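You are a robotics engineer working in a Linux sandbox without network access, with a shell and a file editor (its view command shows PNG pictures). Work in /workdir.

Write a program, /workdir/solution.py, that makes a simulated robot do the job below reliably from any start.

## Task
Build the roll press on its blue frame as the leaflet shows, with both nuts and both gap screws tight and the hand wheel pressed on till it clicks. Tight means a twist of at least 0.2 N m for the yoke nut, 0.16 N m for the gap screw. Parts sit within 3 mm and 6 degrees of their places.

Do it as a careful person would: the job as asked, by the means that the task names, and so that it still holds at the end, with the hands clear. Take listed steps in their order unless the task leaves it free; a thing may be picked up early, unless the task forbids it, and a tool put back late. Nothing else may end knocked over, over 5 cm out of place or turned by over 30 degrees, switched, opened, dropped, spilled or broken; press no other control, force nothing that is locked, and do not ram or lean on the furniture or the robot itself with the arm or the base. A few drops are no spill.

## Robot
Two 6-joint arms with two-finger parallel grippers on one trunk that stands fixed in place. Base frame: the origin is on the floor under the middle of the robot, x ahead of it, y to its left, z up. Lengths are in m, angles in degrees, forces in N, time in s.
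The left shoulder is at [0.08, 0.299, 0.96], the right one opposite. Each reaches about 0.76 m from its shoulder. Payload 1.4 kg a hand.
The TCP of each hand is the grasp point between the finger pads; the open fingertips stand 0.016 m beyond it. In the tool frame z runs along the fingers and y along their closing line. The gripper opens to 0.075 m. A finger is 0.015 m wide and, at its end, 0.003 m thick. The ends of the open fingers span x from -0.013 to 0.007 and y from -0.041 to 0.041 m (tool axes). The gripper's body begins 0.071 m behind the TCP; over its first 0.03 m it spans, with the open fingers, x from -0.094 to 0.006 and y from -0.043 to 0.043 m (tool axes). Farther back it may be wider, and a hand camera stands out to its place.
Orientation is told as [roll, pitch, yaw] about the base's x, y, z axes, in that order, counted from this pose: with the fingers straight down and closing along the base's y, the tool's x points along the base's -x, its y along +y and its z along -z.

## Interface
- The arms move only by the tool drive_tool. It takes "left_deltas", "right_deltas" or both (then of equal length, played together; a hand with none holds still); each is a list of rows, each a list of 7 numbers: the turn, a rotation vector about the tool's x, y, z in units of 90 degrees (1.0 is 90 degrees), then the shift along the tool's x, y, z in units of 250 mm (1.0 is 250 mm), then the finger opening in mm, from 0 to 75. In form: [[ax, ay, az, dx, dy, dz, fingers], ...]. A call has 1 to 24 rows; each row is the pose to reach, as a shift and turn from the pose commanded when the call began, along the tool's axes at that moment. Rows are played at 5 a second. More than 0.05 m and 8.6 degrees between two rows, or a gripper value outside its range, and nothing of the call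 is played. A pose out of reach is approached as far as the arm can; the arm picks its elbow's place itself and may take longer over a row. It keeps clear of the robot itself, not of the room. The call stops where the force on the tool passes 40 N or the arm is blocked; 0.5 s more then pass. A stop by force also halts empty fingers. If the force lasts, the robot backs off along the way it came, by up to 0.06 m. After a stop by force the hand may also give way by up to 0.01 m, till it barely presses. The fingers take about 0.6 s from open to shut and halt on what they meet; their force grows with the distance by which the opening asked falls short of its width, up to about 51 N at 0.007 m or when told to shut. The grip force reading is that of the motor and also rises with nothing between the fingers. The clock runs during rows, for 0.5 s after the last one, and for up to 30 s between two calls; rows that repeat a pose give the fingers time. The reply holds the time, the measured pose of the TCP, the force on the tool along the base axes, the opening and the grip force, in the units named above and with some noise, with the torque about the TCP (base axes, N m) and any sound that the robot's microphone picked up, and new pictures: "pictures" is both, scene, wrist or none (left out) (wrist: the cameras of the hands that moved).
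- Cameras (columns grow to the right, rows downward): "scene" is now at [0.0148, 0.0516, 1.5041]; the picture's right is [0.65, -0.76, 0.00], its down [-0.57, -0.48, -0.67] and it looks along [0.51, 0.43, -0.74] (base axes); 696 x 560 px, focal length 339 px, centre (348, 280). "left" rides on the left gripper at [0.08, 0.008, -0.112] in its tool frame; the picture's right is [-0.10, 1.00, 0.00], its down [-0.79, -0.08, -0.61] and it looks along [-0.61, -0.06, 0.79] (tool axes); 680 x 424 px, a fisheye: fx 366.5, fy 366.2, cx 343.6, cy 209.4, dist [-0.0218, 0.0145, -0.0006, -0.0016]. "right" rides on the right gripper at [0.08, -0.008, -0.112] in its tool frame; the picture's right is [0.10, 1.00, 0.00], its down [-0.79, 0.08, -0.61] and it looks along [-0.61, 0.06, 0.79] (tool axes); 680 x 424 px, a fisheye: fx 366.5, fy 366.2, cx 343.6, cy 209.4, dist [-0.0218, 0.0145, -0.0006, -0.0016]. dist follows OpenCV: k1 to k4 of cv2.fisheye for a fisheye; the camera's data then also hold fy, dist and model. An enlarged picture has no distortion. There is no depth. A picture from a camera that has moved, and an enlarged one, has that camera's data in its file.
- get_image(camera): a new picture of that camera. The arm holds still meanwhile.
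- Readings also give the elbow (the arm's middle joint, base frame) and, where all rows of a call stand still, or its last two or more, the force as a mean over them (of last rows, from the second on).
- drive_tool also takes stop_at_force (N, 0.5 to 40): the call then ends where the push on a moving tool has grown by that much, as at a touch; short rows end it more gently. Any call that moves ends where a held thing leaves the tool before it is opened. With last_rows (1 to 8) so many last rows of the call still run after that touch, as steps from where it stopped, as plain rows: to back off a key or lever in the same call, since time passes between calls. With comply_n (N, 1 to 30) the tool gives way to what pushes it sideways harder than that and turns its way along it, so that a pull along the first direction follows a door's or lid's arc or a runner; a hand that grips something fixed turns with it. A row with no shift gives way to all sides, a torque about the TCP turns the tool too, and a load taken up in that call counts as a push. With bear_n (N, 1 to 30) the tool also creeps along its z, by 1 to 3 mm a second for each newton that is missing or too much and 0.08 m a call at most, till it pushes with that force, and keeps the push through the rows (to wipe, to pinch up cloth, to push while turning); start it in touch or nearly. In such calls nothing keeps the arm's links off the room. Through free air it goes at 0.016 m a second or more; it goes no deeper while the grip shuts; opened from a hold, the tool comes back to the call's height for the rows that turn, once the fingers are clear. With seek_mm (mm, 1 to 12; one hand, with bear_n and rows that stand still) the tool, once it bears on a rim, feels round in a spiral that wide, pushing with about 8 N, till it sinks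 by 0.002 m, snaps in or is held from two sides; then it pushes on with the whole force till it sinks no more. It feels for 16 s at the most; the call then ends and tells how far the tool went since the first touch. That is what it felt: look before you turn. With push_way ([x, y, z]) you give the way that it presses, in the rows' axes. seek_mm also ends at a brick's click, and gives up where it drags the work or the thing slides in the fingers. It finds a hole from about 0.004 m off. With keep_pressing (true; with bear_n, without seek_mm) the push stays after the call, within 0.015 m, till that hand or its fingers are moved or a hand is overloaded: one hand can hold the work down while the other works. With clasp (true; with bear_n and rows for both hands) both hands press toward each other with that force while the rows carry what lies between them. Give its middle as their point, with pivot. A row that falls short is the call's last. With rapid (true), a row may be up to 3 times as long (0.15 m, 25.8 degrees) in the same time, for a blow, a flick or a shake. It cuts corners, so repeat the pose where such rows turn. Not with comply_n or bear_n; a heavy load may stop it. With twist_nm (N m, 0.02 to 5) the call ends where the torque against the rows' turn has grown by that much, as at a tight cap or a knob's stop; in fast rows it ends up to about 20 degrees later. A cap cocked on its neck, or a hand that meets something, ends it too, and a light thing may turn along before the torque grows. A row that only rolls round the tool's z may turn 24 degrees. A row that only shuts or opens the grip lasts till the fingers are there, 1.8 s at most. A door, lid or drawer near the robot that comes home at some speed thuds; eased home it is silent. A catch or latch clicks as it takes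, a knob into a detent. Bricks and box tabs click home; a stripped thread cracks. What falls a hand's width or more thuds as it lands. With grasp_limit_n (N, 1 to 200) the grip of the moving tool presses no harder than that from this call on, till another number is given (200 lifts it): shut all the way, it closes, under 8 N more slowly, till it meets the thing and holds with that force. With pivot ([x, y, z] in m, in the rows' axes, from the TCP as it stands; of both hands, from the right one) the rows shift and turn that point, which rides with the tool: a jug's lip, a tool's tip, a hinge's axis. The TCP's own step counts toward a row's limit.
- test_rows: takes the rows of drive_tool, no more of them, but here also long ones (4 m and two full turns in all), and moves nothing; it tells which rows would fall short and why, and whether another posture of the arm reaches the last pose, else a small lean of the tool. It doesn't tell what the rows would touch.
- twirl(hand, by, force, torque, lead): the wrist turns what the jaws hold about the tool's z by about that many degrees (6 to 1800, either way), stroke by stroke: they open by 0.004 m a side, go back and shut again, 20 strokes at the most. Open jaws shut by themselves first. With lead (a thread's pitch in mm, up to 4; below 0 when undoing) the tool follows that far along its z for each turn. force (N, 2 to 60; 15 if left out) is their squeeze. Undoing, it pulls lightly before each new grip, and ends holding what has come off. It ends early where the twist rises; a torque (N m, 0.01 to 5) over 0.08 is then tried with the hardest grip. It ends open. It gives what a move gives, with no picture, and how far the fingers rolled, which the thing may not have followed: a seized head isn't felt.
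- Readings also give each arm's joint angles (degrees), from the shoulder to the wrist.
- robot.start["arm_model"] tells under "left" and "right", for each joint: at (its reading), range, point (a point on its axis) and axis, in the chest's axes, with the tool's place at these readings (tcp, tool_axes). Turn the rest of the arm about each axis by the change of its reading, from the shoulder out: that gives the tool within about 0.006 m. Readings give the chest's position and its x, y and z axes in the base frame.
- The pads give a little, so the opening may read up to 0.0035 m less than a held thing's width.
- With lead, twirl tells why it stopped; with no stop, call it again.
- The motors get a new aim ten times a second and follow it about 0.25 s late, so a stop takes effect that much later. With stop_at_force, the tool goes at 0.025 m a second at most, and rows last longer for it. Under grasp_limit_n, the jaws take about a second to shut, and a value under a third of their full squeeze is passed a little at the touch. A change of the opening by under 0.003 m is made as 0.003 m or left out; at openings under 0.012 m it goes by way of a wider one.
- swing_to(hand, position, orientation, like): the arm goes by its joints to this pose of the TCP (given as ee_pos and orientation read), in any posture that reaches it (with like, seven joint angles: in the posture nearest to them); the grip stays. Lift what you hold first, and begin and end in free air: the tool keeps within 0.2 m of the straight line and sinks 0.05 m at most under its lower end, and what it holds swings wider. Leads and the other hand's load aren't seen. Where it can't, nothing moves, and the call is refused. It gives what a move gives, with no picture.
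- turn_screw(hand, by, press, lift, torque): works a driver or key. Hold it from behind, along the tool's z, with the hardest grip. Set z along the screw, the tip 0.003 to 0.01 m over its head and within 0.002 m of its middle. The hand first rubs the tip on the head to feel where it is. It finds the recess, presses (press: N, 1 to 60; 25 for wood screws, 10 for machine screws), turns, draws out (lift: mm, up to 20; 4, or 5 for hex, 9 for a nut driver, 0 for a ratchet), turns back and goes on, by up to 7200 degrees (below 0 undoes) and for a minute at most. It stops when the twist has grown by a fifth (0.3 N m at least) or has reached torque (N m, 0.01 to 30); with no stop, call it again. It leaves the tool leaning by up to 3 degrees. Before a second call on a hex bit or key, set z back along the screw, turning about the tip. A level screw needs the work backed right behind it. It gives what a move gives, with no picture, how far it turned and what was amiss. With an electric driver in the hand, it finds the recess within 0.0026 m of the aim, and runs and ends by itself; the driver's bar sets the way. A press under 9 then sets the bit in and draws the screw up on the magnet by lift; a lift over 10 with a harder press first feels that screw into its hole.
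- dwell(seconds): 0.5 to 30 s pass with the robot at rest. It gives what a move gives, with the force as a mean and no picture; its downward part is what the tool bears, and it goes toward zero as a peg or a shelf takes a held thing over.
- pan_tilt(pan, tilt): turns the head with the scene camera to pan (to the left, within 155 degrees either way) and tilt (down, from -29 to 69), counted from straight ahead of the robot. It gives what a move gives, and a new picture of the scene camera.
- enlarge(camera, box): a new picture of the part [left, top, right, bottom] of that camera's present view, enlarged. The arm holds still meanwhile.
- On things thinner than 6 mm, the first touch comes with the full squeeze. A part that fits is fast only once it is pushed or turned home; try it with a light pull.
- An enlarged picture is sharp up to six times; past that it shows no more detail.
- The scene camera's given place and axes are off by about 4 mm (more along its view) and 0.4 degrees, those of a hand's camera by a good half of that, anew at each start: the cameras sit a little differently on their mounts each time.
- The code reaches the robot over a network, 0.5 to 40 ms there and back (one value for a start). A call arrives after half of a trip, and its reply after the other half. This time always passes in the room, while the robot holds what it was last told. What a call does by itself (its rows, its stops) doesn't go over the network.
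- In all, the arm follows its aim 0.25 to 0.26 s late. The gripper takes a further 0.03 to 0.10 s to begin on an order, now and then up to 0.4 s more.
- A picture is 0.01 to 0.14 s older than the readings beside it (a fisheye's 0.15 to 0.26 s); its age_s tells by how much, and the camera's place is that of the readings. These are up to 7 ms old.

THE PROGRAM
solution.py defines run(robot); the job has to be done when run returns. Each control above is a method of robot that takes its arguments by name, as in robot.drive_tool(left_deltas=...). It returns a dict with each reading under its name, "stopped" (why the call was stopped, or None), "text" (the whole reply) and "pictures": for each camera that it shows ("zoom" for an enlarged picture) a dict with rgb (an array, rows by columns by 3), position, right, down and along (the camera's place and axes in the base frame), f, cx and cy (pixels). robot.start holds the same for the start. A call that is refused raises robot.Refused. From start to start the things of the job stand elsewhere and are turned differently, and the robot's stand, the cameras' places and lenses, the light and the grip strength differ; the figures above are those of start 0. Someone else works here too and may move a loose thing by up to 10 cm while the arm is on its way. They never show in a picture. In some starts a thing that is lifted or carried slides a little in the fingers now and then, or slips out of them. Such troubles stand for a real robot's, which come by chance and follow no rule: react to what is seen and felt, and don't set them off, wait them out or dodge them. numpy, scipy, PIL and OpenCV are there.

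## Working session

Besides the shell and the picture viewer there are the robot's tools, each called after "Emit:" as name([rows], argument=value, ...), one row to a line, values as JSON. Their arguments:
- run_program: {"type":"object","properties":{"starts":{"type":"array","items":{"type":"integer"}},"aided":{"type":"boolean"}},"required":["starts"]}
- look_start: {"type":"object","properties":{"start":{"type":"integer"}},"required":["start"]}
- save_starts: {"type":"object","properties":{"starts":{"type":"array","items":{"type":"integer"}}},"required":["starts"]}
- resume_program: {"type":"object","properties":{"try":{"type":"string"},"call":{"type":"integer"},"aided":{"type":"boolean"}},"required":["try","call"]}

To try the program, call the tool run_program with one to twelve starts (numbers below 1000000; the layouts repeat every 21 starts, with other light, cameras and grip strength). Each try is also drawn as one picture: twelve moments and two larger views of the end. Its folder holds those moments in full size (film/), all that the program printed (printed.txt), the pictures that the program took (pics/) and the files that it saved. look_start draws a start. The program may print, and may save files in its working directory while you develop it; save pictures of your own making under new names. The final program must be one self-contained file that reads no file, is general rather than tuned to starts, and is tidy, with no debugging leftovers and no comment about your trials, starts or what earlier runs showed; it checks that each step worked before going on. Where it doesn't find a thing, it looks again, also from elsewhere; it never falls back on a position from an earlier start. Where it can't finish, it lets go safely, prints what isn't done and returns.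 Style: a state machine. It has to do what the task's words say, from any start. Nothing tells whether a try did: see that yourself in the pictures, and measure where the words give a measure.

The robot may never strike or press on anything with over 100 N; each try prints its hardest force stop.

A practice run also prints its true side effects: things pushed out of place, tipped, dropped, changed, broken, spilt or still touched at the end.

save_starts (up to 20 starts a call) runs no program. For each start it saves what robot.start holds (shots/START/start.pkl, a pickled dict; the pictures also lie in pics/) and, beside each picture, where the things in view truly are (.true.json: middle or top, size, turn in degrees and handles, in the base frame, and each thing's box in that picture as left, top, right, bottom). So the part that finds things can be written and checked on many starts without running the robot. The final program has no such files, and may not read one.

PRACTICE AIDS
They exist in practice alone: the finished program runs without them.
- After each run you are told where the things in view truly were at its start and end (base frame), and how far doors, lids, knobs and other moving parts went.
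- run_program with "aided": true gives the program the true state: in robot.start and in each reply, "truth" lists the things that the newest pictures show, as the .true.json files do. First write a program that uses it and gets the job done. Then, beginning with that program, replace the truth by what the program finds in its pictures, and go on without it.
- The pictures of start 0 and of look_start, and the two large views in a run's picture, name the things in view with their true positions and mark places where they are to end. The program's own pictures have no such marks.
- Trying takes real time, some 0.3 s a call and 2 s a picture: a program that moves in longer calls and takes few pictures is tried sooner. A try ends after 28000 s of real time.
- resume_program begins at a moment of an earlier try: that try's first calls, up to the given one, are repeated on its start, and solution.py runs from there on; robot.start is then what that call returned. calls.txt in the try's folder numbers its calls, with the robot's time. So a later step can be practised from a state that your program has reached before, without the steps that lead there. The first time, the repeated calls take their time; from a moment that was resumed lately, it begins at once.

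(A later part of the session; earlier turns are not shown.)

```bash
cd /workdir && cat src/d_vision.py; cat w/t88.py; cat w/t87.py
```

```text
# ---------------------------------------------------------------- pictures

class View:
    """A picture with its camera; `T` is the camera's pose in whatever frame the caller works in."""

    def __init__(self, picture, T=None):
        self.rgb = np.ascontiguousarray(picture["rgb"])
        axes = np.array([picture[k] for k in ("right", "down", "along")], float).T
        self.told = pose(picture["position"], Rotation.from_matrix(axes).as_matrix())
        self.T = self.told if T is None else T
        self.f = np.array([picture["f"], picture.get("fy", picture["f"])], float)
        self.centre = np.array([picture["cx"], picture["cy"]], float) - 0.5
        self.dist = picture.get("dist")
        self.extent = np.array(self.rgb.shape[1::-1])
        self.cache = {}

    def at(self, T):
        other = View.__new__(View)
        other.__dict__.update(self.__dict__, T=T)
        return other

    def project(self, P):
        C = apply(inv(self.T), P)
        if self.dist is None:
            return C[..., :2] / np.maximum(C[..., 2:], 1e-3) * self.f + self.centre
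        r = np.maximum(np.linalg.norm(C[..., :2], axis=-1, keepdims=True), 1e-9)
        a = np.arctan2(r, C[..., 2:])
        bent = a * np.polyval(np.r_[np.asarray(self.dist)[::-1], 1], np.minimum(a, 1.4) ** 2)
        return C[..., :2] / r * bent * self.f + self.centre

    def rays(self, uv):
        xy = (np.asarray(uv, float) - self.centre) / self.f
        if self.dist is None:
            return unit(np.concatenate([xy, np.ones_like(xy[..., :1])], -1)) @ self.T[:3, :3].T
        bent = np.maximum(np.linalg.norm(xy, axis=-1, keepdims=True), 1e-9)
        a = bent
        for _ in range(5):
            a = bent / np.polyval(np.r_[np.asarray(self.dist)[::-1], 1], a ** 2)
        return np.concatenate([xy / bent * np.sin(a), np.cos(a)], -1) @ self.T[:3, :3].T

    def on_level(self, uv, z):
        d = self.rays(uv)
        return self.T[:3, 3] + d * (z - self.T[2, 3]) / np.minimum(d[..., 2:], -1e-3)

    def inside(self, uv, margin=0):
        return ((uv >= margin) & (uv <= self.extent - 1 - margin)).all(-1)

    def smooth(self, blur):
        if blur not in self.cache:
            self.cache[blur] = cv2.GaussianBlur(self.rgb.astype(np.float32), (0, 0), blur)
        return self.cache[blur]


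def sample(image, uv):
    flat = uv.reshape(len(uv), -1, 2).astype(np.float32)
    values = cv2.remap(image, flat, None, cv2.INTER_LINEAR, borderMode=cv2.BORDER_REPLICATE)
    return values.reshape(uv.shape[:-1] + image.shape[2:])


def ramp(x, low, high):
    return np.clip((x - low) / (high - low), 0, 1)


def likeness(rgb, colour):
    """How much each pixel looks like the named material, from 0 to 1."""
    r, g, b = np.moveaxis(rgb, -1, 0)
    total = r + g + b + 20
    if colour == "blue":
        return ramp((b - 0.65 * r - 0.35 * g) / total, 0.09, 0.17)
    if colour == "bronze":
        return ramp((r - b) / total, 0.09, 0.17) * ramp(g / (r + 5), 0.33, 0.43)
    if colour == "yellow":
        return ramp((g - b) / total, 0.13, 0.23) * ramp((r - g) / total, -0.04, 0.0)
    if colour == "red":
        return ramp((r - 1.7 * g) / total, 0.03, 0.13) * ramp((g - b) / total, 0.14, 0.09)
    if colour == "green":
        return ramp((g - 0.75 * r - 0.25 * b) / total, 0.05, 0.1) * ramp((g - b) / total, -0.01, 0.02)
    grey = ramp((np.maximum(np.maximum(r, g), b) - np.minimum(np.minimum(r, g), b)) / total, 0.16, 0.1)
    if colour == "grey":
        return grey
    if colour == "white":
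        return grey * ramp(total, 200, 300)
    if colour == "black":
        return grey * ramp(total, 300, 200)
    return np.ones_like(total)


MODEL_ERROR = 0.15 * MM  # how far the shapes may be from the real things


class Fit:
    """A fitted pose with its information matrix and the share of the outline that the pictures confirm."""

    def __init__(self, T, info, share=0.0, merit=0.0, count=0):
        self.T, self.info, self.share, self.merit, self.count = T, info, share, merit, count


def seen_edges(shape, T, view, blockers):
    """The shape's outline in a picture: points, pixels, outward normals, colours, contour flags."""
    eye = view.T[:3, 3]
    P, along, side, colour, contour, index = shape.outline(apply(inv(T), eye))
    world = apply(T, P)
    uv = view.project(world)
    tangent = view.project(apply(T, P + 1e-4 * along)) - uv
    across = view.project(apply(T, P + 1e-4 * side)) - uv
    keep = view.inside(uv, 4) & (np.linalg.norm(tangent, axis=1) > 0.25 * np.linalg.norm(across, axis=1))
    for other, place, grow in blockers:
        if keep.any():
            back = inv(place)
            keep[keep] = ~other.hides(apply(back, eye), apply(back, world[keep]), grow)
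    normal = unit(tangent[:, ::-1] * [1, -1])
    normal *= np.sign((normal * across).sum(1))[:, None]
    return P[keep], uv[keep], normal[keep], colour[keep], contour[keep], index[keep]


def edge_strength(view, uv, normal, colour, contour, reach):
    """The strength of a fitting edge at steps along each normal, and those steps in pixels."""
    pitch = max(0.5, reach / 12)
    steps = np.arange(-np.ceil(reach / pitch) - 4, np.ceil(reach / pitch) + 5) * pitch
    lanes = np.array([-1.5, 0, 1.5])[:, None, None] * max(1, pitch) * (normal[:, ::-1] * [1, -1])[:, None, None, :]
    where = uv[:, None, None, :] + lanes + steps[:, None] * normal[:, None, None, :]
    profile = sample(view.smooth(0.7 if pitch < 1 else 1.5), where).mean(1)
    change = profile[:, 2:] - profile[:, :-2]
    grey = change.mean(-1, keepdims=True)
    level = profile[:, 1:-1].mean(-1) + 40
    strength = np.sqrt(3 * grey[..., 0] ** 2 + 4 * ((change - grey) ** 2).sum(-1)) / level / min(2 * pitch, 2.0)
    for c in np.unique(colour):
        rows = colour == c
        like = likeness(profile[rows], COLOURS[c])
        strength[rows, 3:-3] *= 0.1 + 0.9 * cv2.blur(like, (3, 1))[:, :-8]
    return strength[:, 3:-3], steps[4:-4]


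def nearest_edges(view, uv, normal, colour, contour, reach):
    """For each point the offset of the likeliest edge along its normal, and a weight for it."""
    strength, steps = edge_strength(view, uv, normal, colour, contour, reach)
    mid = strength[:, 1:-1]
    peak = (mid >= strength[:, :-2]) & (mid > strength[:, 2:])
    merit = np.sqrt(mid) * peak * np.exp(-0.5 * (steps[1:-1] / (0.6 * reach)) ** 2)
    k = merit.argmax(1)
    rows = np.arange(len(k))
    a, b, c = (strength[rows, k + i] for i in range(3))
    offset = steps[k + 1] + (steps[1] - steps[0]) * np.clip(0.5 * (a - c) / np.minimum(a - 2 * b + c, -1e-9), -0.5, 0.5)
    weight = ramp(b, 0.03, 0.16) * peak[rows, k] * np.where(contour, 1.0, 0.25)
    return offset, weight


def pixel_slopes(view, T, P, normal):
    """How the points move along their normals with a step of the pose."""
    uv = view.project(apply(T, P))
    J = np.stack([((view.project(apply(T, P + 1e-5 * e)) - uv) * normal).sum(1) * 1e5 for e in np.eye(3)], 1)
    return np.hstack([J, np.cross(P, J)])


def spread(shift_mm, turn_deg):
    """An information matrix from standard deviations."""
    return np.diag(np.r_[np.broadcast_to(shift_mm, 3) * MM, np.broadcast_to(turn_deg, 3) * DEG] ** -2.0)


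def fit_pose(shape, T0, info0, views, blockers=(), reach=8.0, start=None):
    """Lay the shape's outline on the edges in the views, with the prior pose T0; reach is in pixels."""
    T = T0 if start is None else start
    reaches = [r for r in (32, 20, 13, 8, 5) if r < 0.8 * reach]
    for r in [reach] + reaches + [3.0, 2.5]:
        found = []
        for view in views:
            P, uv, normal, colour, contour, _ = seen_edges(shape, T, view, blockers)
            if len(P):
                offset, weight = nearest_edges(view, uv, normal, colour, contour, r)
                rough = np.hypot(1, MODEL_ERROR * view.f[0] / np.linalg.norm(apply(T, P) - view.T[:3, 3], axis=1))
                found.append((pixel_slopes(view, T, P, normal), offset, weight, contour, rough))
        if not found:
            return Fit(T0, info0)
        J, offset, weight, contour, rough = (np.concatenate(x) for x in zip(*found))
        scale = np.maximum(0.6 * rough, r / 5)
        prior = pose_step(T0, T)
        d = np.zeros(6)
        for k in (2.5, 1.8, 1.3, 1.0, 1.0):
            w = weight / (1 + ((offset - J @ d) / (k * scale)) ** 2) ** 2 / (3 * scale) ** 2
            info = info0 + J.T @ (J * w[:, None])
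            d = np.linalg.solve(info, J.T @ (w * offset) - info0 @ prior)
        T = step_pose(T, d)
    agree = np.minimum(weight * np.where(contour, 1, 4) * 1.5, 1) / (1 + ((offset - J @ d) / rough) ** 4)
    share = agree[contour].sum() / (contour.sum() + 5)
    return Fit(T, info, share, agree.sum() / (len(agree) + 10), int(agree[contour].sum()))


def coarse_maps(view, pitch):
    """The picture shrunk by `pitch`: its colours, and the direction and strength of its edges."""
    if ("coarse", pitch) not in view.cache:
        small = cv2.resize(view.smooth(0.7), None, fx=1 / pitch, fy=1 / pitch, interpolation=cv2.INTER_AREA)
        level = cv2.blur(small.mean(-1), (3, 3))[..., None] + 40
        gx, gy = (cv2.Sobel(small, cv2.CV_32F, i, 1 - i) / level for i in (1, 0))
        doubled = cv2.GaussianBlur(np.dstack([(gx * gx - gy * gy).sum(-1), 2 * (gx * gy).sum(-1)]), (0, 0), 0.7)
        doubled /= np.linalg.norm(doubled, axis=-1, keepdims=True) + 0.15
        colours = np.dstack([likeness(small, colour) for colour in COLOURS])
        view.cache["coarse", pitch] = colours, doubled
    return view.cache["coarse", pitch]


def best_slide(view, things, blockers, reach, pitch, points=90):
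    """The shift of the picture, in pixels, that lays the outlines of (shape, pose) best on its edges."""
    found = [seen_edges(shape, T, view, blockers) for shape, T in things]
    uv, normal, colour, contour = (np.concatenate([f[i] for f in found]) for i in (1, 2, 3, 4))
    if contour.sum() < 12:
        return np.zeros(2), 0.0
    pick = np.flatnonzero(contour)
    pick = pick[np.linspace(0, len(pick) - 1, min(points, len(pick))).astype(int)]
    pitch = max(1.0, round(2 * pitch) / 2)
    uv, normal, colour = (uv[pick] + 0.5) / pitch - 0.5, normal[pick], colour[pick, None]
    colours, doubled = coarse_maps(view, pitch)
    steps = np.arange(-int(reach / pitch), int(reach / pitch) + 1)
    grid = np.stack(np.meshgrid(steps, steps), -1).reshape(-1, 2)

    def cells(offset):
        at = np.rint(uv + offset * normal).astype(int)[:, None] + grid
        return np.clip(at[..., 1], 0, len(colours) - 1), np.clip(at[..., 0], 0, colours.shape[1] - 1)

    wanted = np.c_[normal[:, 0] ** 2 - normal[:, 1] ** 2, 2 * normal[:, 0] * normal[:, 1]]
    edge = np.maximum((doubled[cells(0)] * wanted[:, None]).sum(-1), 0)
    inner, outer = (colours[cells(offset) + (colour,)] for offset in (-1.5, 2))
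    merit = ((0.25 + 0.75 * inner) * edge * 0.7 + 0.3 * inner * (1 - outer)).mean(0)
    merit *= 1 - 0.05 * (grid ** 2).sum(1) / max(1, steps[-1] ** 2)
    return grid[merit.argmax()] * pitch, float(merit.max())


def slid(view, T, point, shift):
    """The pose T swung about the camera so that the point appears shifted by so many pixels."""
    at = np.clip(view.project(point), 0, view.extent)
    return turned(T, view.T[:3, 3], np.cross(view.rays(at), view.rays(at + shift)))


def search_pose(shape, T, info, view, blockers, search=0.0, guesses=()):
    """Fit a shape that may lie up to `search` metres beside the pose T, and nearer or farther as the prior allows.
    The guesses are steps from the best fit to poses that look much like it."""
    def worth(fit):
        step = pose_step(T, fit.T)
        return fit.merit - 0.004 * step @ info @ step

    centre = apply(T, np.vstack([shape.middle, seen_edges(shape, T, view, blockers)[0]]).mean(0))
    ray = centre - view.T[:3, 3]
    scale = view.f[0] / norm(ray)
    fits = [fit_pose(shape, T, info, [view], blockers, 2 * MM * scale)]
    if search > 0:
        along = T[:3, :3].T @ unit(ray)
        step = 1.2 * MM * norm(ray) / shape.size
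        count = int(np.clip(2.5 * np.sqrt(along @ np.linalg.inv(info)[:3, :3] @ along) / step, 0, 2) + 0.5)
        pitch = max(search / 16, 0.5 * MM) * scale
        for depth in np.arange(-count, count + 1) * step:
            start = shifted(T, depth * unit(ray))
            start = slid(view, start, centre, best_slide(view, [(shape, start)], blockers, search * scale, pitch)[0])
            fits.append(fit_pose(shape, T, info, [view], blockers, max(3 * pitch, 0.05 * shape.size * scale), start))
    fit = max(fits, key=worth)
    fit = max([fit] + [fit_pose(shape, T, info, [view], blockers, 2 * MM * scale, fit.T @ guess) for guess in guesses], key=worth)
    replay(shape, T, info, view, blockers, search, fit)  # DEV
    return fit
exec(open('/workdir/w/dev.py').read())
def fshape(inner,outer,h=37.5):
    s=Shape(1.5)
    for i in (-1,1):
        for line,n2 in ((inner,np.array([-1.0,0,1])),(outer,np.array([-1.0,0,1]))):
            pts=np.array([(x,i*(h+y),z) for x,y,z in line],float)
            for a,b in zip(pts,pts[1:]):
                t=unit(b-a); view=unit(np.array([80,0,-112])-a); side=unit(np.cross(t,view))
                out=side*np.sign(side[1]*i)*(1 if line is outer else -1) if abs(side[1])>0.3 else side*np.sign(side[2])
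                s.edge(a,b,unit(out+view),unit(out-view),0,'steel',FREE)
    s.box((-90,-89),(0,1),(-100,-99),'black',edges=False)
    return s.done()
def pics():
    for d in sorted(glob.glob('/workdir/shots/*/start.pkl'),key=lambda f:int(f.split('/')[-2])):
        st=pickle.load(open(d,'rb'))
        for hand in SIDE:
            v=View(st['pictures'][hand]); v.T=inv(read_pose(st,hand))@v.told
            yield d.split('/')[-2],hand,v,st[hand+'_grip_width']
LENSD=np.diag(DOUBTS[LENS]**2)
def fitf(shape,v,search=7*MM):
    info=np.linalg.inv(carried_over(inv(v.T),LENSD))
    return search_pose(shape,np.eye(4),info,v,[],search)
if __name__=='__main__' and len(sys.argv)>1:
    inner=[(-5,0,16),(-20,0.4,0),(-45,1.5,-25)]; outer=[(6.8,3,16),(6.8,7.5,0),(6.8,19.5,-38)]
    sh=fshape(inner,outer); ims=[]
    for n,hand,v,w in list(pics())[:6]:
        f=fitf(sh,v); print(n,hand,w,round(f.share,2),pose_step(np.eye(4),f.T)/UNITS,v.T[:3,3]/MM)
        im=draw(v,[(sh,f.T)],scale=2.4)[int(130*2.4):,int(150*2.4):int(530*2.4)][::-1,::-1]; ims.append((255*(im/255)**.7).astype(np.uint8))
    cv2.imwrite('/workdir/w/m1.png',np.vstack([np.hstack(ims[:2]),np.hstack(ims[2:4])]))
# rear table: per run, stats of the first insert
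import pickle,numpy as np,glob,re,sys
np.set_printoptions(precision=1,suppress=True,linewidth=190)
D=np.degrees
for r in sorted(sum([glob.glob(f'/workdir/runs/{a}*') for a in sys.argv[1:]],[])):
    txt=open(r+'/notes.txt').read().splitlines()
    i=[k for k,l in enumerate(txt) if l.endswith('== insert rear feed table')]
    if not i: continue
    j=[k for k in range(i[0]+1,len(txt)) if '] ==' in txt[k]][0]
    a,b=[int(txt[k][1:].split()[0]) for k in (i[0],j)]
    L=[e for e in pickle.load(open(r+'/log.pkl','rb')) if a<=e['n']<=b and e['tag']=='follow']
    J3=np.array([D(e['q'][2]) for e in L]); g=np.array([D(e['angles']-e['route'][-1])[2] for e in L])
    plan=[l for l in txt[:i[0]] if ' plan ' in l][-1]
    print(r[-3:],re.search(r"\('(.)', (\d+)\)\]",plan).group(0),'calls',b-a,'dives',sum('] dive' in l for l in txt[i[0]:j]),'J3 mean %.0f min %.0f max %.0f'%(J3.mean(),J3.min(),J3.max()),'dJ3 mean %.2f sd %.2f'%(g.mean(),g.std()),'lens',L[0]['state'][9:12]*1e3,'base',L[0]['state'][:3]*1e3,txt[j].split('==')[1][:8])
```

```bash
cd /workdir && export OMP_NUM_THREADS=1 && python3 w/t87.py 043 045; cat w/build.py; cat w/hooks.py 2>/dev/null | head -150; ls w | tr '\n' ' '
```

```text
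212 ('r', 216)] calls 11 dives 1 J3 mean 38 min 35 max 39 dJ3 mean -0.82 sd 0.76 lens [-1.9  1.9  3.7] base [11.4 -6.  -1.1]  lower r
215 ('l', 216)] calls 10 dives 1 J3 mean 40 min 35 max 42 dJ3 mean -0.01 sd 0.07 lens [ 1.7  0.5 -0.6] base [-5.6 -7.6  6.4]  lower r
216 ('l', 211)] calls 77 dives 2 J3 mean 45 min 41 max 50 dJ3 mean 0.14 sd 0.56 lens [-2.1  2.2 -3.2] base [ 16.9  -5.1 -19.2]  lower r
217 ('r', 216)] calls 18 dives 1 J3 mean 40 min 26 max 43 dJ3 mean 0.14 sd 0.64 lens [ 1.6  0.3 -2.4] base [14.3 -1.4 -8.2]  lower r
219 ('r', 215)] calls 20 dives 1 J3 mean 44 min 37 max 45 dJ3 mean -0.04 sd 0.47 lens [0.2 2.2 1.2] base [17.9 -3.9 -0.9]  lower r
220 ('l', 214)] calls 10 dives 1 J3 mean 41 min 36 max 42 dJ3 mean 0.19 sd 0.30 lens [-0.4  1.8 -0.7] base [ 0.7 -1.2 -4.6]  lower r
221 ('r', 216)] calls 37 dives 3 J3 mean 42 min 34 max 44 dJ3 mean -0.10 sd 0.45 lens [-0.6  0.7 -1.4] base [10.  -4.9  3.3]  lower r
231 ('l', 201)] calls 10 dives 1 J3 mean 112 min 110 max 113 dJ3 mean 0.13 sd 0.24 lens [ 0.4  1.1 -1.8] base [-2.2  2.7 -1.8]  lower r
222 ('l', 214)] calls 9 dives 1 J3 mean 34 min 32 max 39 dJ3 mean -0.17 sd 0.87 lens [-1.8  0.1  1.4] base [-6.9 -3.1  0.5]  lower r
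223 ('r', 215)] calls 427 dives 10 J3 mean 36 min 23 max 42 dJ3 mean 0.18 sd 0.56 lens [-0.5  0.4 -1.7] base [ 7.7 -6.7 -1.4]  recover
224 ('l', 213)] calls 48 dives 1 J3 mean 35 min 21 max 40 dJ3 mean 0.21 sd 1.35 lens [ 2.4  1.5 -3.6] base [3.5 8.5 1.5]  lower r
225 ('r', 216)] calls 10 dives 1 J3 mean 34 min 33 max 40 dJ3 mean -0.02 sd 0.11 lens [ 1.   0.3 -0.8] base [ 5.  -0.8  0.7]  lower r
226 ('l', 211)] calls 96 dives 2 J3 mean 33 min 24 max 48 dJ3 mean 0.20 sd 0.98 lens [-1.  -0.1 -3.6] base [13.5  4.9 -4.5]  lower r
228 ('r', 215)] calls 99 dives 4 J3 mean 28 min 22 max 37 dJ3 mean -0.02 sd 1.11 lens [ 0.6  0.1 -4.3] base [ 5.6 -0.9 -0.1]  recover
229 ('r', 215)] calls 373 dives 7 J3 mean 37 min 17 max 49 dJ3 mean -0.04 sd 1.45 lens [ 0.8  0.  -5.4] base [ 7.4 -5.8 -1.7]  lower r
234 ('r', 212)] calls 343 dives 7 J3 mean 45 min 31 max 52 dJ3 mean 0.13 sd 0.75 lens [ 0.8 -0.5  0.9] base [18.2  6.5 -1. ]  recover
235 ('r', 216)] calls 10 dives 1 J3 mean 32 min 30 max 36 dJ3 mean 0.09 sd 0.39 lens [2.1 1.7 1.6] base [ 6.7 -0.6 -9.1]  lower r
237 ('l', 210)] calls 217 dives 7 J3 mean 50 min 41 max 54 dJ3 mean 0.13 sd 0.46 lens [-0.3  1.8 -5. ] base [ 17.4  -4.5 -11.4]  lower r
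260 ('l', 20)] calls 10 dives 1 J3 mean 70 min 69 max 71 dJ3 mean 0.09 sd 0.28 lens [-0.1  2.5 -4.4] base [ -0.8  -1.5 -13.5]  lower r
"""build.py [final] | [key=value ...] [x=file]"""
import glob,sys,re
src='\n\n'.join(open(f).read().rstrip('\n')+'\n' for f in sorted(glob.glob('/workdir/src/*.py')))
if sys.argv[1:2]==['final']:
    src=''.join(l for l in src.splitlines(True) if not l.rstrip().endswith('# DEV'))
else:
    src+='\n\n'+open('/workdir/w/devlib.py').read()
    for a in sys.argv[1:]:
        k,v=a.split('=',1)
        if k=='x': src+='\n'+open(v).read()
        elif k=='resume':
            run,n=v.split(':'); f=sorted(glob.glob(f'/workdir/runs/{run}*/c{int(n):04d}_*.ck'),key=__import__('os').path.getmtime)[-1]; src+=f'\nRESUME={f!r}\n'; print(f)
        elif k=='state': src+=f'\nRESUME_STATE={v!r}\n'
        elif k=='stop': src+=f'\nSTOP=lambda job,name: name=="choose" and job.seats and job.seats[0].name=={v!r}\n'
open('/workdir/solution.py','w').write(src)
compile(src,'solution.py','exec')
ba.py build.py cal.pkl dev.py devlib.py devlib_v1.py e70.py e71.py e72.py e73.py e74.py e75.py ed.py fl.py frame_d.pkl frames.pkl j_job_old.py k.py k0.py kin.py leaf.png leaf_full.png lib0.py m1.png m2.png m3.png mont.py mr.py n.sh o1.txt o2.txt obs12.pkl obs9.pkl ortho.py p1.py p2.py p3.py pm.py prof show.py snaps.py stitch.py t1.py t10.py t11.py t12.py t2.py t20.py t21.py t22.py t23.py t24.py t25.py t26.py t27.py t28.py t29.py t3.py t30.py t31.py t32.py t33.py t34.py t4.py t40.py t41.py t42.py t43.py t44.py t45.py t5.py t50.py t51.py t52.py t53.py t54.py t55.py t6.py t60.py t61.py t62.py t63.py t64.py t7.py t70.py t71.py t72.py t73.py t74.py t75.py t76.py t77.py t78.py t79.py t8.py t80.py t81.py t82.py t83.py t84.py t85.py t86.py t87.py t88.py t89.py t9.py t90.py truth.pkl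 v.py x12.py x13.py x20.py x21.py x22.py x23.py x30.py x31.py x32.py x33.py x34.py x41.py x42.py x50.py x51.py x52.py x53.py x60.py xlib.py 
```

```bash
cd /workdir && awk '/== choose rear feed table/{f=1} f' runs/045_start223/notes.txt | cut -c1-170 | head -70
```

```text
[876 1984s] == choose rear feed table
[876 1984s] plan rear feed table rear  (8.6, [('r', 215)], 16) [ 0.76 -0.11 -0.64] [ 0.77  0.   -0.64] 4.286
[876 1984s] == pick rear feed table
[880 1990s]   locate 0.68 [ 0.25 -2.01 -0.76 -0.    0.23  0.51] chi 1.0
[880 1990s] part feed table 0.68 [ 0.18 -1.4  -0.08  0.01  0.2   0.46]
[883 1994s]   locate 0.36 [ 2.04  0.99 -0.03  0.07  0.26  0.51] chi 1.0
[883 1994s] part feed table 0.36 [1.77 0.78 0.   0.06 0.22 0.51]
[885 1997s]   settled 2 0.66 [-0.81 -0.1  -0.05  0.09 -0.7   0.25]
[886 1998s] width 53.1 54.0
[887 2000s] == carry rear feed table
[890 2006s]   poor frame 0.193
[891 2006s]   locate 0.21 [ 1.42 -2.89  1.18  0.04 -0.06 -0.  ] chi 0.9
[892 2006s] held 0.68 87 [-1.77 -0.54 -0.04  0.09  1.14 -0.29]
[895 2010s]   settled 3 0.41 [ 0.23  0.18  1.98  0.05  0.38 -0.17]
[895 2010s] == insert rear feed table
[898 2013s]   locate 0.54 [-0.12  0.66  0.95 -0.07  0.06 -0.  ] chi 1.6
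[908 2025s]   settled 9 0.71 [ 0.71  0.22  1.82 -0.35  0.53 -0.15]
[910 2026s]   locate 0.57 [ 0.48 -0.18  0.07  0.04 -0.02  0.  ] chi 0.3
[920 2038s]   settled 10 2.42 [-1.42 -1.5  -7.84 -1.11  1.85 -0.37]
[922 2039s]   locate 0.65 [ 0.31  0.06 -0.53  0.01 -0.04 -0.02] chi 0.7
[929 2048s]   settled 7 1.13 [ 0.73  0.46  1.81 -0.88  1.45  0.13]
[931 2049s]   locate 0.55 [-0.05 -0.52  0.92 -0.01 -0.04 -0.03] chi 3.3
[937 2056s]   settled 6 1.48 [ 1.17  0.59  2.08 -0.77  1.61 -0.29]
[940 2059s]   poor frame 0.299
[941 2059s]   locate 0.36 [-0.29 -0.35 -0.31 -0.11  0.02 -0.05] chi 0.3
[941 2059s] dive [-0.9   0.25  6.64  0.84 -1.24  0.25] 2.968 [ 0.18 -0.01 -0.33]
[946 2064s]   locate 0.57 [ 0.23  0.18  0.14  0.06 -0.03 -0.03] chi 0.3
[952 2072s]   settled 6 1.18 [ 0.29  0.07  0.2  -0.96  1.97 -0.51]
[954 2073s]   locate 0.7 [-0.04 -0.11  0.18  0.02 -0.02 -0.04] chi 0.3
[960 2080s]   settled 6 1.16 [ 0.14  0.04 -0.14 -0.89  1.99 -0.6 ]
[962 2081s]   locate 0.61 [ 0.01  0.    0.05  0.    0.   -0.  ] chi 0.0
[968 2088s]   settled 6 1.28 [ 0.76  0.51  2.43 -0.8   1.86 -0.59]
[970 2090s]   locate 0.41 [ 0.03  0.07  0.1  -0.    0.   -0.01] chi 0.2
[976 2097s]   settled 6 1.25 [ 0.27  0.14  0.72 -0.99  2.15 -0.64]
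[979 2099s]   locate 0.33 [-0.01 -0.19 -0.44 -0.   -0.01 -0.  ] chi 1.2
[979 2099s] dive [-0.77 -0.07  7.58  0.89 -1.73  0.47] 2.028 [-1.43 -0.93 -0.73]
[982 2102s]   poor frame 0.296
[983 2102s]   locate 0.35 [ 0.46 -0.01  0.78 -0.03  0.02 -0.01] chi 0.1
[989 2110s]   settled 6 1.58 [ 0.42  0.31  1.06 -1.    2.81 -0.67]
[991 2111s]   locate 0.36 [ 0.31 -0.26  0.09 -0.02 -0.06 -0.02] chi 0.2
[997 2118s]   settled 6 1.57 [ 0.33  0.22  1.03 -0.93  2.84 -0.78]
[999 2119s]   locate 0.49 [ 0.   -0.07 -0.06 -0.   -0.   -0.02] chi 0.1
[1005 2127s]   settled 6 1.58 [ 0.3   0.04  0.39 -1.    2.84 -0.72]
[1007 2128s]   locate 0.56 [ 0.18 -0.09 -0.08  0.01 -0.09 -0.01] chi 0.2
[1013 2135s]   settled 6 1.59 [ 0.09  0.12 -0.08 -1.18  2.92 -0.3 ]
[1016 2138s]   poor frame 0.213
[1017 2138s]   locate 0.34 [-0.1  -1.05 -0.77 -0.09  0.01 -0.04] chi 0.3
[1017 2138s] dive [-0.47 -0.    8.38  0.92 -2.18  0.24] 1.237 [-1.93 -1.36 -0.82]
[1020 2141s]   locate 0.42 [ 0.04  0.11  0.27 -0.01  0.01  0.01] chi 0.9
[1026 2148s]   settled 6 1.36 [ 0.58  0.25  1.84 -0.9   2.26 -0.61]
[1028 2150s]   locate 0.36 [-0.01  0.02  0.39 -0.02  0.02  0.01] chi 1.4
[1035 2158s]   settled 7 1.58 [ 0.69 -0.25  1.56 -0.94  2.34 -0.52]
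[1037 2159s]   locate 0.39 [ 0.02  0.08  0.22 -0.01  0.01  0.01] chi 0.6
[1047 2171s]   settled 10 1.94 [ 0.65 -0.66  1.53 -0.85  2.57 -0.28]
[1049 2172s]   locate 0.37 [ 0.    0.16  0.11 -0.01  0.02  0.02] chi 0.3
[1057 2182s]   settled 8 1.6 [ 0.06  0.36  0.67 -0.43  2.98 -0.66]
[1060 2185s]   locate 0.34 [ 0.04 -0.06 -0.38  0.   -0.01  0.01] chi 0.6
[1060 2185s] dive [-1.81 -0.43 10.39  0.27 -2.59  0.53] -0.771 [ 0.28  0.68 -1.56]
[1064 2189s] held 0.57 32 [-0.44  0.27  1.43  0.19  0.2   0.04]
[1067 2192s]   locate 0.64 [ 1.01  0.5   0.62  0.02 -0.02  0.02] chi 1.6
[1077 2204s]   settled 8 1.4 [1.05 1.05 3.84 0.15 1.06 0.3 ]
[1080 2206s]   locate 0.6 [-0.11 -0.21  0.35  0.01  0.    0.  ] chi 0.3
[1087 2215s]   settled 6 0.88 [ 0.69  0.42  2.29  0.42  0.98 -0.45]
[1089 2216s]   locate 0.65 [ 0.33  0.27  0.49 -0.01 -0.05  0.01] chi 0.9
[1093 2221s]   settled 3 0.94 [ 0.78  0.52  2.46 -0.08  1.05  0.48]
[1095 2222s]   locate 0.58 [ 0.21 -0.16  0.29 -0.03 -0.05 -0.01] chi 0.3
[1104 2233s]   settled 8 1.25 [ 0.94  0.76  2.16 -0.13  1.31 -0.29]
[1108 2237s]   locate 0.35 [ 0.2   0.02 -0.2  -0.02 -0.01 -0.01] chi 0.1
[1108 2237s] dive [-0.73  0.57  8.44  0.2  -1.06  0.18] 1.164 [-3.29 -2.13 -0.74]
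[1111 2240s]   locate 0.57 [ 0.31 -0.14  0.36 -0.01 -0.05  0.  ] chi 1.1
```

```bash
cd /workdir && cat w/devlib.py; cat w/t81.py
```

```text
# ---------------------------------------------------------------- development only
import glob, io, os, pickle, time, traceback
UNITS = np.array([MM] * 3 + [DEG] * 3)
np.set_printoptions(precision=2, suppress=True, linewidth=200)
DEV = dict(n=0, pic=0, log=[], t=0.0, robot=None, stop=None)
def note(*a):
    with open("notes.txt", "a") as f:
        print(f"[{DEV['n']} {DEV['t']:.0f}s]", *[round(float(x), 3) if isinstance(x, (float, np.floating)) else x for x in a], file=f)
def trace(tag, arm, **k):
    DEV["log"].append(dict(tag=tag, n=DEV["n"], hand=arm.hand, q=arm.q.copy(), angles=arm.angles(), state=arm.state.copy(), wrench=np.r_[arm.force, arm.torque], weight=arm.weight, width=arm.width, **k))
    if tag == "settled": note("  settled", k["tries"], round(k["size"], 2), k["miss"] / UNITS)
    if tag == "locate": note("  locate", round(k["share"], 2), k["step"] / UNITS, "chi", round(k["chi"], 1))
def replay(shape, T, info, view, blockers, search, fit):
    if DEV.get("kept") == (DEV["n"], id(shape)): return
    DEV["kept"] = (DEV["n"], id(shape))
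    name = [k.name for k in KINDS if k.shape is shape] + ["frame" if shape in (FRAME, YOKED) else "other"]
    v = view.at(view.T); v.rgb = cv2.imencode(".jpg", view.rgb, [cv2.IMWRITE_JPEG_QUALITY, 96, cv2.IMWRITE_JPEG_SAMPLING_FACTOR, cv2.IMWRITE_JPEG_SAMPLING_FACTOR_444])[1]; v.cache = {}
    with open(f"k{DEV['n']:04d}_{name[0].replace(' ', '')}.pkl", "wb") as f: Saver(f).dump((shape, T, info, v, blockers, search, fit))
def _names():
    d = {id(v): ("g", k) for k, v in globals().items() if isinstance(v, (type, Shape)) and getattr(v, "__module__", __name__) == __name__}
    for i, k in enumerate(KINDS):
        d[id(k)] = ("K", i); d[id(k.shape)] = ("S", i)
        d.update({id(g): ("G", (i, j)) for j, g in enumerate(k.grips)})
    d[id(DEV["robot"])] = ("r", 0); d.pop(id(None), None)
    return d
class Old: pass
VERBOSE = False
OLD_KINDS = {"lower half": HALF, "upper half": HALF, "double": DOUBLE, "lower roll": LOWER_ROLL, "upper roll": UPPER_ROLL, "yoke": YOKE, "nut": NUT, "screw": SCREW, "table": TABLE, "wheel": WHEEL}
OLD_SHAPES = {k: v.shape for k, v in OLD_KINDS.items()}
OLD_STANDS = {"lower roll": RACK, "upper roll": RACK, "screw": SCREW_BLOCK, "wheel": CRADLE}
def converted(job):
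    """An old checkpoint at a choose state, in the new classes."""
    if job.bench is not None and not hasattr(job.bench, "fixtures"): job.bench.fixtures = [(LEAFLET, pose((0.22, 0, 0))), (CHEST, job.bench.base)]
    fresh = {s.name: s for s in press_seats()}
    for s in job.seats:
        if s.name in fresh: s.__dict__.update(fresh[s.name].__dict__)
    if not job.seats or not isinstance(job.seats[0].kind, str): return job
    seats = press_seats(); done = len(seats) - len(job.seats)
    bench = Bench(job.bench.base); bench.stands = job.bench.stands
    bench.top += [T[:2, 3] for _, T in bench.stands] + [np.array([-0.2, -0.1]), np.array([-0.2, 0.1])] * (done > 0)
    bench.press += [(s.kind.shape, s.T) for s in seats[:done]]
    for p in job.bench.parts:
        over = turned(np.eye(4), HALF.shape.middle, np.pi * EY) if p.kind == "upper half" else np.eye(4)
        bench.add(Part(OLD_KINDS[p.kind], p.T @ over, OLD_STANDS.get(p.kind)))
    job.bench, job.seats, job.hands = bench, seats[done:], job.arms
    job.height = job.winding = None
    for a in job.arms: a.load = None
    return job
class Saver(pickle.Pickler):
    def persistent_id(s, o):
        if not hasattr(s, "names"): s.names = _names()
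        if isinstance(o, dict) and "pictures" in o and "text" in o: return ("v", {k: v for k, v in o.items() if k != "pictures"})
        if isinstance(o, Shape) and hasattr(o, "key"): return ("h", o.key)
        return s.names.get(id(o))
class Loader(pickle.Unpickler):
    def persistent_load(s, p):
        return {"g": lambda k: globals().get(k, Old), "s": OLD_SHAPES.get, "t": OLD_STANDS.get, "K": lambda i: KINDS[i], "S": lambda i: KINDS[i].shape, "G": lambda k: KINDS[k[0]].grips[k[1]], "r": lambda k: DEV["robot"], "v": lambda k: k, "h": lambda k: gripper_shape(*k)}[p[0]](p[1])
_gripper_shape = gripper_shape
def gripper_shape(*k):
    s = _gripper_shape(*k); s.key = k; return s
class Counting:
    def __init__(s, robot): s.r = robot; s.start = robot.start; s.Refused = robot.Refused
    def __getattr__(s, name):
        def call(**k):
            r = getattr(s.r, name)(**k); DEV["n"] += 1; DEV["t"] = r.get("t", DEV["t"])
            for cam, p in r.get("pictures", {}).items():
                if name in ("enlarge", "get_image"): DEV["last"] = (DEV["n"], cam)
            if r.get("stopped"): note("STOPPED", name, r["stopped"])
            if r.get("heard"): note("HEARD", r["heard"])
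            for line in r["text"].splitlines():
                if "short" in line.lower(): note("SHORT", line[:160])
            return r
        return call
def checkpoint(job, state):
    name = state.__name__
    note("==", name, job.seats[0].name if job.seats else "")
    if job.wide is not None: job.wide.cache = {}
    wide = job.wide.rgb if job.wide is not None else None
    if job.wide is not None: job.wide.rgb = None
    for a in job.arms + job.hands: a.lens.rgb = None
    with open(f"c{DEV['n']:04d}_{name}.ck", "wb") as f: Saver(f).dump((job, name, DEV["n"]))
    if job.wide is not None: job.wide.rgb = wide
    pickle.dump(DEV["log"], open("log.pkl", "wb"))
    if STOP and STOP(job, name): raise SystemExit
def develop(robot):
    DEV["robot"] = Counting(robot)
    try:
        if RESUME and robot.start["t"] > 0:
            job, name, DEV["n"] = Loader(open(RESUME, "rb")).load()
            job = converted(job)
            fresh = Job(type("R", (), dict(start=pickle.load(open("/workdir/shots/1/start.pkl", "rb")))))
            for k, v in fresh.__dict__.items(): job.__dict__.setdefault(k, v)
            for a in job.arms:
                for k, v in fresh.hands[0].__dict__.items(): a.__dict__.setdefault(k, np.copy(v) if isinstance(v, np.ndarray) else v)
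            if EXPERIMENT: EXPERIMENT(job)
            else: job.run(getattr(job, RESUME_STATE or name))
        else:
            job = Job(DEV["robot"]); job.run(job.begin)
    except SystemExit: pass
    except Exception:
        note(traceback.format_exc()); print(traceback.format_exc()[-600:])
    pickle.dump(DEV["log"], open("log.pkl", "wb"))
    return True
RESUME = RESUME_STATE = STOP = EXPERIMENT = None
def snap(job, arm=None, at=None, r=0.05, tag=""):
    """Save close pictures of a spot from the scene camera and the hand camera."""
    at = job.move.seat.at(job.move.seat.entry)[:3, 3] if at is None else np.asarray(at, float)
    job.wide.rgb = np.zeros((560, 696, 3), np.uint8) if job.wide.rgb is None else job.wide.rgb
    v = enlarged(job.robot, job.wide, around(at, r, (-r, r)))
    if v is not None: cv2.imwrite(f"s{DEV['n']:04d}_scene{tag}.jpg", v.rgb[:, :, ::-1])
    if arm is not None:
        v = arm.look(around(at, 0.6 * r, (-0.6 * r, 0.6 * r)), 70); cv2.imwrite(f"s{DEV['n']:04d}_hand{tag}.jpg", v.rgb[::-1, ::-1, ::-1])
def brief(r):
    return " | ".join(l for l in r["text"].splitlines() if not l.startswith(("left_", "right_", "t:", "chest", "head ")))[:500]

def offset(job):
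    T, seat = job.move.arm.held(), job.move.seat
    return pose_step(seat.T, T @ inv(seat.kind.own_turn(seat.T[:3, :3].T @ T[:3, :3]))) / UNITS
def keep_views(views):
    out = []
    for view in views:
        if view is not None:
            v = view.at(view.T); v.rgb = cv2.imencode(".jpg", view.rgb, [cv2.IMWRITE_JPEG_QUALITY, 96, cv2.IMWRITE_JPEG_SAMPLING_FACTOR, cv2.IMWRITE_JPEG_SAMPLING_FACTOR_444])[1]; v.cache = {}; out.append(v)
    with open(f"v{DEV['n']:04d}.pkl", "wb") as f: Saver(f).dump(out)
import pickle,numpy as np,sys
np.set_printoptions(precision=2,suppress=True,linewidth=190)
L=pickle.load(open(f'/workdir/runs/{sys.argv[1]}/log.pkl','rb'))
a,b=int(sys.argv[2]),int(sys.argv[3]); D=np.degrees
for e in L:
    if a<=e['n']<=b and e['tag']=='follow':
        r=e['route']; print(e['n'],e['hand'][0],len(r),'J3',round(D(e['q'][2])),'w',D(r[-1]-r[0])[1:4],'g',D(e['angles']-r[0])[1:4],'tr+',D(e['trims'][0][1:4]),'tr-',D(e['trims'][1][1:4]),'F',e['wrench'][:3].round(0))
```

```bash
cd /workdir && python3 w/t81.py 045_start223 894 980 | cut -c1-175
```

```text
894 r 2 J3 30 w [0.56 0.   0.  ] g [ 0.89  0.51 -0.05] tr+ [ 0.12 -0.37 -0.16] tr- [-0.43  0.16  0.03] F [ 3.  2. -1.]
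895 r 2 J3 31 w [-0.62  0.   -0.27] g [-0.82  0.78 -0.81] tr+ [-0.05 -0.37 -0.16] tr- [-0.43  0.16  0.03] F [-1. -1. -1.]
896 r 4 J3 23 w [ 6.35 -6.94  2.92] g [ 7.07 -7.9   3.3 ] tr+ [-0.05 -0.37 -0.16] tr- [-0.32  0.16  0.28] F [ 3.  0. -1.]
899 r 2 J3 23 w [-0.46  0.93 -0.91] g [-1.66  0.27 -1.2 ] tr+ [-0.17 -0.37 -0.26] tr- [-0.32  0.28  0.28] F [-3. -1.  1.]
901 r 2 J3 26 w [1.26 0.66 0.08] g [ 0.63  3.1  -1.42] tr+ [-0.17 -0.12 -0.26] tr- [-0.07  0.28  0.43] F [ 0.  1. -1.]
902 r 2 J3 26 w [-0.51  0.    0.  ] g [-0.1   0.01  0.12] tr+ [ 0.08 -0.37 -0.01] tr- [-0.07  0.28  0.43] F [ 2.  1. -1.]
903 r 2 J3 26 w [-0.43  0.    0.  ] g [-0.01  0.09  0.  ] tr+ [ 0.08 -0.37 -0.01] tr- [-0.28  0.28  0.43] F [2. 2. 1.]
904 r 2 J3 27 w [-0.45  0.   -0.14] g [-0.    0.27 -0.45] tr+ [ 0.08 -0.37 -0.01] tr- [-0.54  0.28  0.43] F [3. 4. 0.]
905 r 2 J3 27 w [-0.58  0.    0.11] g [-0.12 -0.05  0.28] tr+ [ 0.08 -0.37 -0.01] tr- [-0.82  0.28  0.59] F [3. 2. 0.]
906 r 2 J3 28 w [-0.44  0.   -0.14] g [-0.19  1.28 -1.34] tr+ [ 0.08 -0.37 -0.1 ] tr- [-1.05  0.28  0.59] F [ 2.  3. -0.]
907 r 2 J3 28 w [-0.84  0.    0.37] g [-1.5   0.3   0.31] tr+ [ 0.08 -0.37 -0.1 ] tr- [-1.17  0.28  0.84] F [-3. -2. -1.]
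908 r 2 J3 28 w [ 0.52  0.   -0.13] g [ 0.88 -0.5   0.29] tr+ [ 0.08 -0.37 -0.07] tr- [-0.92  0.28  0.84] F [ 0.  1. -0.]
911 r 2 J3 28 w [ 0.    0.   -0.24] g [-0.05  0.36 -0.21] tr+ [-0.1  -0.37 -0.07] tr- [-0.92  0.28  0.63] F [-1. -1. -1.]
912 r 2 J3 29 w [-0.2   0.   -0.26] g [-0.47  1.03 -0.37] tr+ [-0.1  -0.37 -0.07] tr- [-0.92  0.28  0.62] F [ 3.  3. -2.]
913 r 2 J3 30 w [-0.21  0.   -0.58] g [-0.76  1.07 -0.91] tr+ [-0.1  -0.37 -0.07] tr- [-0.79  0.28  0.67] F [-0.  0. -2.]
914 r 2 J3 30 w [ 0.    0.   -0.36] g [ 0.07  0.12 -0.11] tr+ [-0.1  -0.37 -0.07] tr- [-0.54  0.28  0.83] F [-2.  0. -0.]
915 r 2 J3 31 w [ 0.    0.   -0.35] g [ 0.08  0.32 -0.28] tr+ [-0.1  -0.37 -0.07] tr- [-0.54  0.28  0.71] F [ 1.  1. -1.]
916 r 2 J3 31 w [-0.28  0.   -0.3 ] g [-0.07  0.08 -0.03] tr+ [-0.1  -0.37 -0.07] tr- [-0.54  0.28  0.67] F [ 1.  1. -2.]
917 r 2 J3 31 w [-0.25  0.   -0.31] g [ 0.19  0.7  -0.99] tr+ [-0.1  -0.37 -0.07] tr- [-0.65  0.28  0.49] F [4. 2. 2.]
918 r 2 J3 32 w [-0.76  0.    0.19] g [-1.4   0.42  0.21] tr+ [-0.1  -0.37 -0.07] tr- [-0.87  0.28  0.74] F [-1. -0. -0.]
919 r 2 J3 32 w [ 0.44  0.   -0.3 ] g [ 0.86 -0.03  0.  ] tr+ [-0.1  -0.37 -0.08] tr- [-0.62  0.28  0.74] F [ 1.  1. -1.]
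920 r 2 J3 32 w [-0.4   0.   -0.31] g [-1.39  0.47 -0.57] tr+ [-0.32 -0.37 -0.08] tr- [-0.62  0.28  0.53] F [-3. -2. -1.]
923 r 2 J3 32 w [0.81 0.   0.  ] g [ 0.44 -0.28  0.11] tr+ [-0.32 -0.37 -0.08] tr- [-0.37  0.28  0.66] F [ 1.  1. -1.]
924 r 2 J3 32 w [0.52 0.   0.  ] g [ 0.63  0.42 -0.04] tr+ [-0.13 -0.37 -0.08] tr- [-0.37  0.28  0.66] F [-1. -0. -2.]
925 r 2 J3 33 w [-0.31  0.   -0.23] g [-0.18  0.36 -0.06] tr+ [-0.19 -0.37 -0.08] tr- [-0.37  0.28  0.66] F [ 3.  3. -1.]
926 r 2 J3 33 w [-0.29  0.   -0.43] g [-0.22  0.82 -0.85] tr+ [-0.19 -0.37 -0.08] tr- [-0.43  0.28  0.58] F [-1.  1. -1.]
927 r 2 J3 34 w [-0.44  0.   -0.15] g [ 0.    0.21 -0.17] tr+ [-0.19 -0.37 -0.08] tr- [-0.46  0.28  0.79] F [ 2.  1. -0.]
928 r 2 J3 34 w [-0.54  0.   -0.15] g [-0.87  0.49 -0.13] tr+ [-0.19 -0.37 -0.08] tr- [-0.73  0.28  0.8 ] F [ 1.  1. -1.]
929 r 2 J3 35 w [ 0.11  0.   -0.34] g [ 0.06  0.32 -0.46] tr+ [-0.19 -0.37 -0.08] tr- [-0.57  0.28  0.79] F [ 2.  2. -0.]
932 r 2 J3 35 w [-0.19  0.    0.  ] g [-0.21  0.84 -0.13] tr+ [-0.16 -0.37 -0.08] tr- [-0.57  0.28  0.85] F [-0.  0. -1.]
933 r 2 J3 36 w [-0.33  0.   -0.55] g [-0.68  0.98 -0.73] tr+ [-0.16 -0.37 -0.08] tr- [-0.55  0.28  0.85] F [-1. -1. -2.]
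934 r 2 J3 36 w [ 0.    0.   -0.56] g [ 0.05 -0.09  0.07] tr+ [-0.16 -0.37 -0.08] tr- [-0.38  0.28  0.94] F [ 1. -0. -1.]
935 r 2 J3 36 w [ 0.    0.   -0.55] g [-0.04  0.09 -0.36] tr+ [-0.16 -0.37 -0.08] tr- [-0.38  0.28  0.69] F [-0. -0. -1.]
936 r 2 J3 36 w [ 0.    0.   -0.25] g [ 0.05 -0.11  0.04] tr+ [-0.16 -0.37 -0.08] tr- [-0.38  0.28  0.6 ] F [-0.  1. -0.]
937 r 2 J3 36 w [ 0.    0.   -0.21] g [-0.01 -0.   -0.  ] tr+ [-0.16 -0.37 -0.08] tr- [-0.38  0.28  0.4 ] F [ 2.  1. -1.]
938 r 2 J3 36 w [0.9 0.  0. ] g [ 0.5   0.23 -0.32] tr+ [-0.16 -0.37 -0.08] tr- [-0.38  0.28  0.25] F [ 1.  1. -1.]
942 r 2 J3 37 w [-0.73  0.    0.  ] g [-0.48  0.3   0.01] tr+ [-0.16 -0.37 -0.08] tr- [-0.38  0.28  0.25] F [ 2.  2. -1.]
943 r 2 J3 37 w [-0.43  0.    0.  ] g [-0.25  0.55 -0.26] tr+ [-0.16 -0.37 -0.08] tr- [-0.5   0.28  0.25] F [-2. -1. -1.]
947 r 2 J3 36 w [0.11 0.   0.  ] g [ 0.32  0.19 -0.  ] tr+ [-0.16 -0.37 -0.08] tr- [-0.59  0.28  0.25] F [-3. -2. -1.]
948 r 2 J3 36 w [-0.29  0.   -0.16] g [ 0.1   0.01 -0.03] tr+ [-0.27 -0.37 -0.08] tr- [-0.59  0.28  0.25] F [ 4.  3. -0.]
949 r 2 J3 36 w [-0.4   0.   -0.14] g [-0.05  0.28 -0.41] tr+ [-0.27 -0.37 -0.08] tr- [-0.79  0.28  0.13] F [3. 4. 1.]
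950 r 2 J3 37 w [-0.45  0.    0.  ] g [-0.8   0.62 -0.34] tr+ [-0.27 -0.37 -0.08] tr- [-0.96  0.28  0.27] F [-0. -1. -1.]
951 r 2 J3 37 w [0. 0. 0.] g [ 0. -0. -0.] tr+ [-0.27 -0.37 -0.08] tr- [-0.79  0.28  0.27] F [-0.  0. -1.]
952 r 2 J3 37 w [0. 0. 0.] g [ 0.   -0.   -0.01] tr+ [-0.27 -0.37 -0.08] tr- [-0.79  0.28  0.27] F [ 0. -0. -1.]
955 r 2 J3 37 w [0. 0. 0.] g [ 0.06 -0.15  0.04] tr+ [-0.27 -0.37 -0.08] tr- [-0.79  0.28  0.27] F [ 3.  2. -1.]
956 r 2 J3 37 w [0. 0. 0.] g [-0.06  0.14 -0.05] tr+ [-0.27 -0.37 -0.08] tr- [-0.79  0.28  0.27] F [-0.  0. -1.]
957 r 2 J3 37 w [0. 0. 0.] g [-0.01  0.01 -0.01] tr+ [-0.27 -0.37 -0.08] tr- [-0.79  0.28  0.27] F [ 1. -0. -0.]
958 r 2 J3 37 w [0. 0. 0.] g [ 0.02 -0.04  0.03] tr+ [-0.27 -0.37 -0.08] tr- [-0.79  0.28  0.27] F [ 0.  0. -1.]
959 r 2 J3 37 w [0. 0. 0.] g [-0.01 -0.    0.01] tr+ [-0.27 -0.37 -0.08] tr- [-0.79  0.28  0.27] F [ 0. -0. -1.]
960 r 2 J3 37 w [0. 0. 0.] g [-0.01 -0.    0.01] tr+ [-0.27 -0.37 -0.08] tr- [-0.79  0.28  0.27] F [-0.  0. -1.]
963 r 2 J3 37 w [0. 0. 0.] g [-0.01 -0.    0.01] tr+ [-0.27 -0.37 -0.08] tr- [-0.79  0.28  0.27] F [ 0.  0. -1.]
964 r 2 J3 37 w [0. 0. 0.] g [0. 0. 0.] tr+ [-0.27 -0.37 -0.08] tr- [-0.79  0.28  0.27] F [ 0.  0. -1.]
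965 r 2 J3 37 w [0. 0. 0.] g [-0.01 -0.    0.01] tr+ [-0.27 -0.37 -0.08] tr- [-0.79  0.28  0.27] F [ 0.  0. -1.]
966 r 2 J3 37 w [0. 0. 0.] g [ 0.03 -0.07  0.03] tr+ [-0.27 -0.37 -0.08] tr- [-0.79  0.28  0.27] F [ 0.  0. -1.]
967 r 2 J3 37 w [0.1 0.  0. ] g [-0.01  0.26 -0.03] tr+ [-0.27 -0.37 -0.08] tr- [-0.79  0.28  0.27] F [-0.  1. -1.]
968 r 2 J3 37 w [ 0.    0.   -0.19] g [ 0.05  0.22 -0.3 ] tr+ [-0.16 -0.37 -0.08] tr- [-0.79  0.28  0.27] F [ 2.  1. -0.]
971 r 2 J3 38 w [-0.16  0.    0.  ] g [-0.41  0.36 -0.04] tr+ [-0.16 -0.37 -0.08] tr- [-0.79  0.28  0.32] F [ 2.  1. -1.]
972 r 2 J3 38 w [ 0.11  0.   -0.3 ] g [ 0.11  0.27 -0.53] tr+ [-0.16 -0.37 -0.08] tr- [-0.66  0.28  0.32] F [ 2.  1. -1.]
973 r 2 J3 38 w [-0.12  0.    0.  ] g [-0.17  0.08 -0.04] tr+ [-0.17 -0.37 -0.08] tr- [-0.66  0.28  0.44] F [-0.  1. -1.]
974 r 2 J3 38 w [0. 0. 0.] g [-0.  0. -0.] tr+ [-0.17 -0.37 -0.08] tr- [-0.64  0.28  0.44] F [ 1.  0. -0.]
975 r 2 J3 38 w [0. 0. 0.] g [0. 0. 0.] tr+ [-0.17 -0.37 -0.08] tr- [-0.64  0.28  0.44] F [ 0.  0. -1.]
976 r 2 J3 38 w [0. 0. 0.] g [0. 0. 0.] tr+ [-0.17 -0.37 -0.08] tr- [-0.64  0.28  0.44] F [ 0.  0. -1.]
977 r 2 J3 39 w [1.02 0.   0.  ] g [ 0.29  0.71 -0.5 ] tr+ [-0.17 -0.37 -0.08] tr- [-0.64  0.28  0.44] F [-0. -1. -1.]
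980 r 2 J3 39 w [-0.64  0.    0.  ] g [-0.06 -0.11  0.03] tr+ [-0.17 -0.37 -0.08] tr- [-0.64  0.28  0.44] F [ 2.  1. -1.]
```

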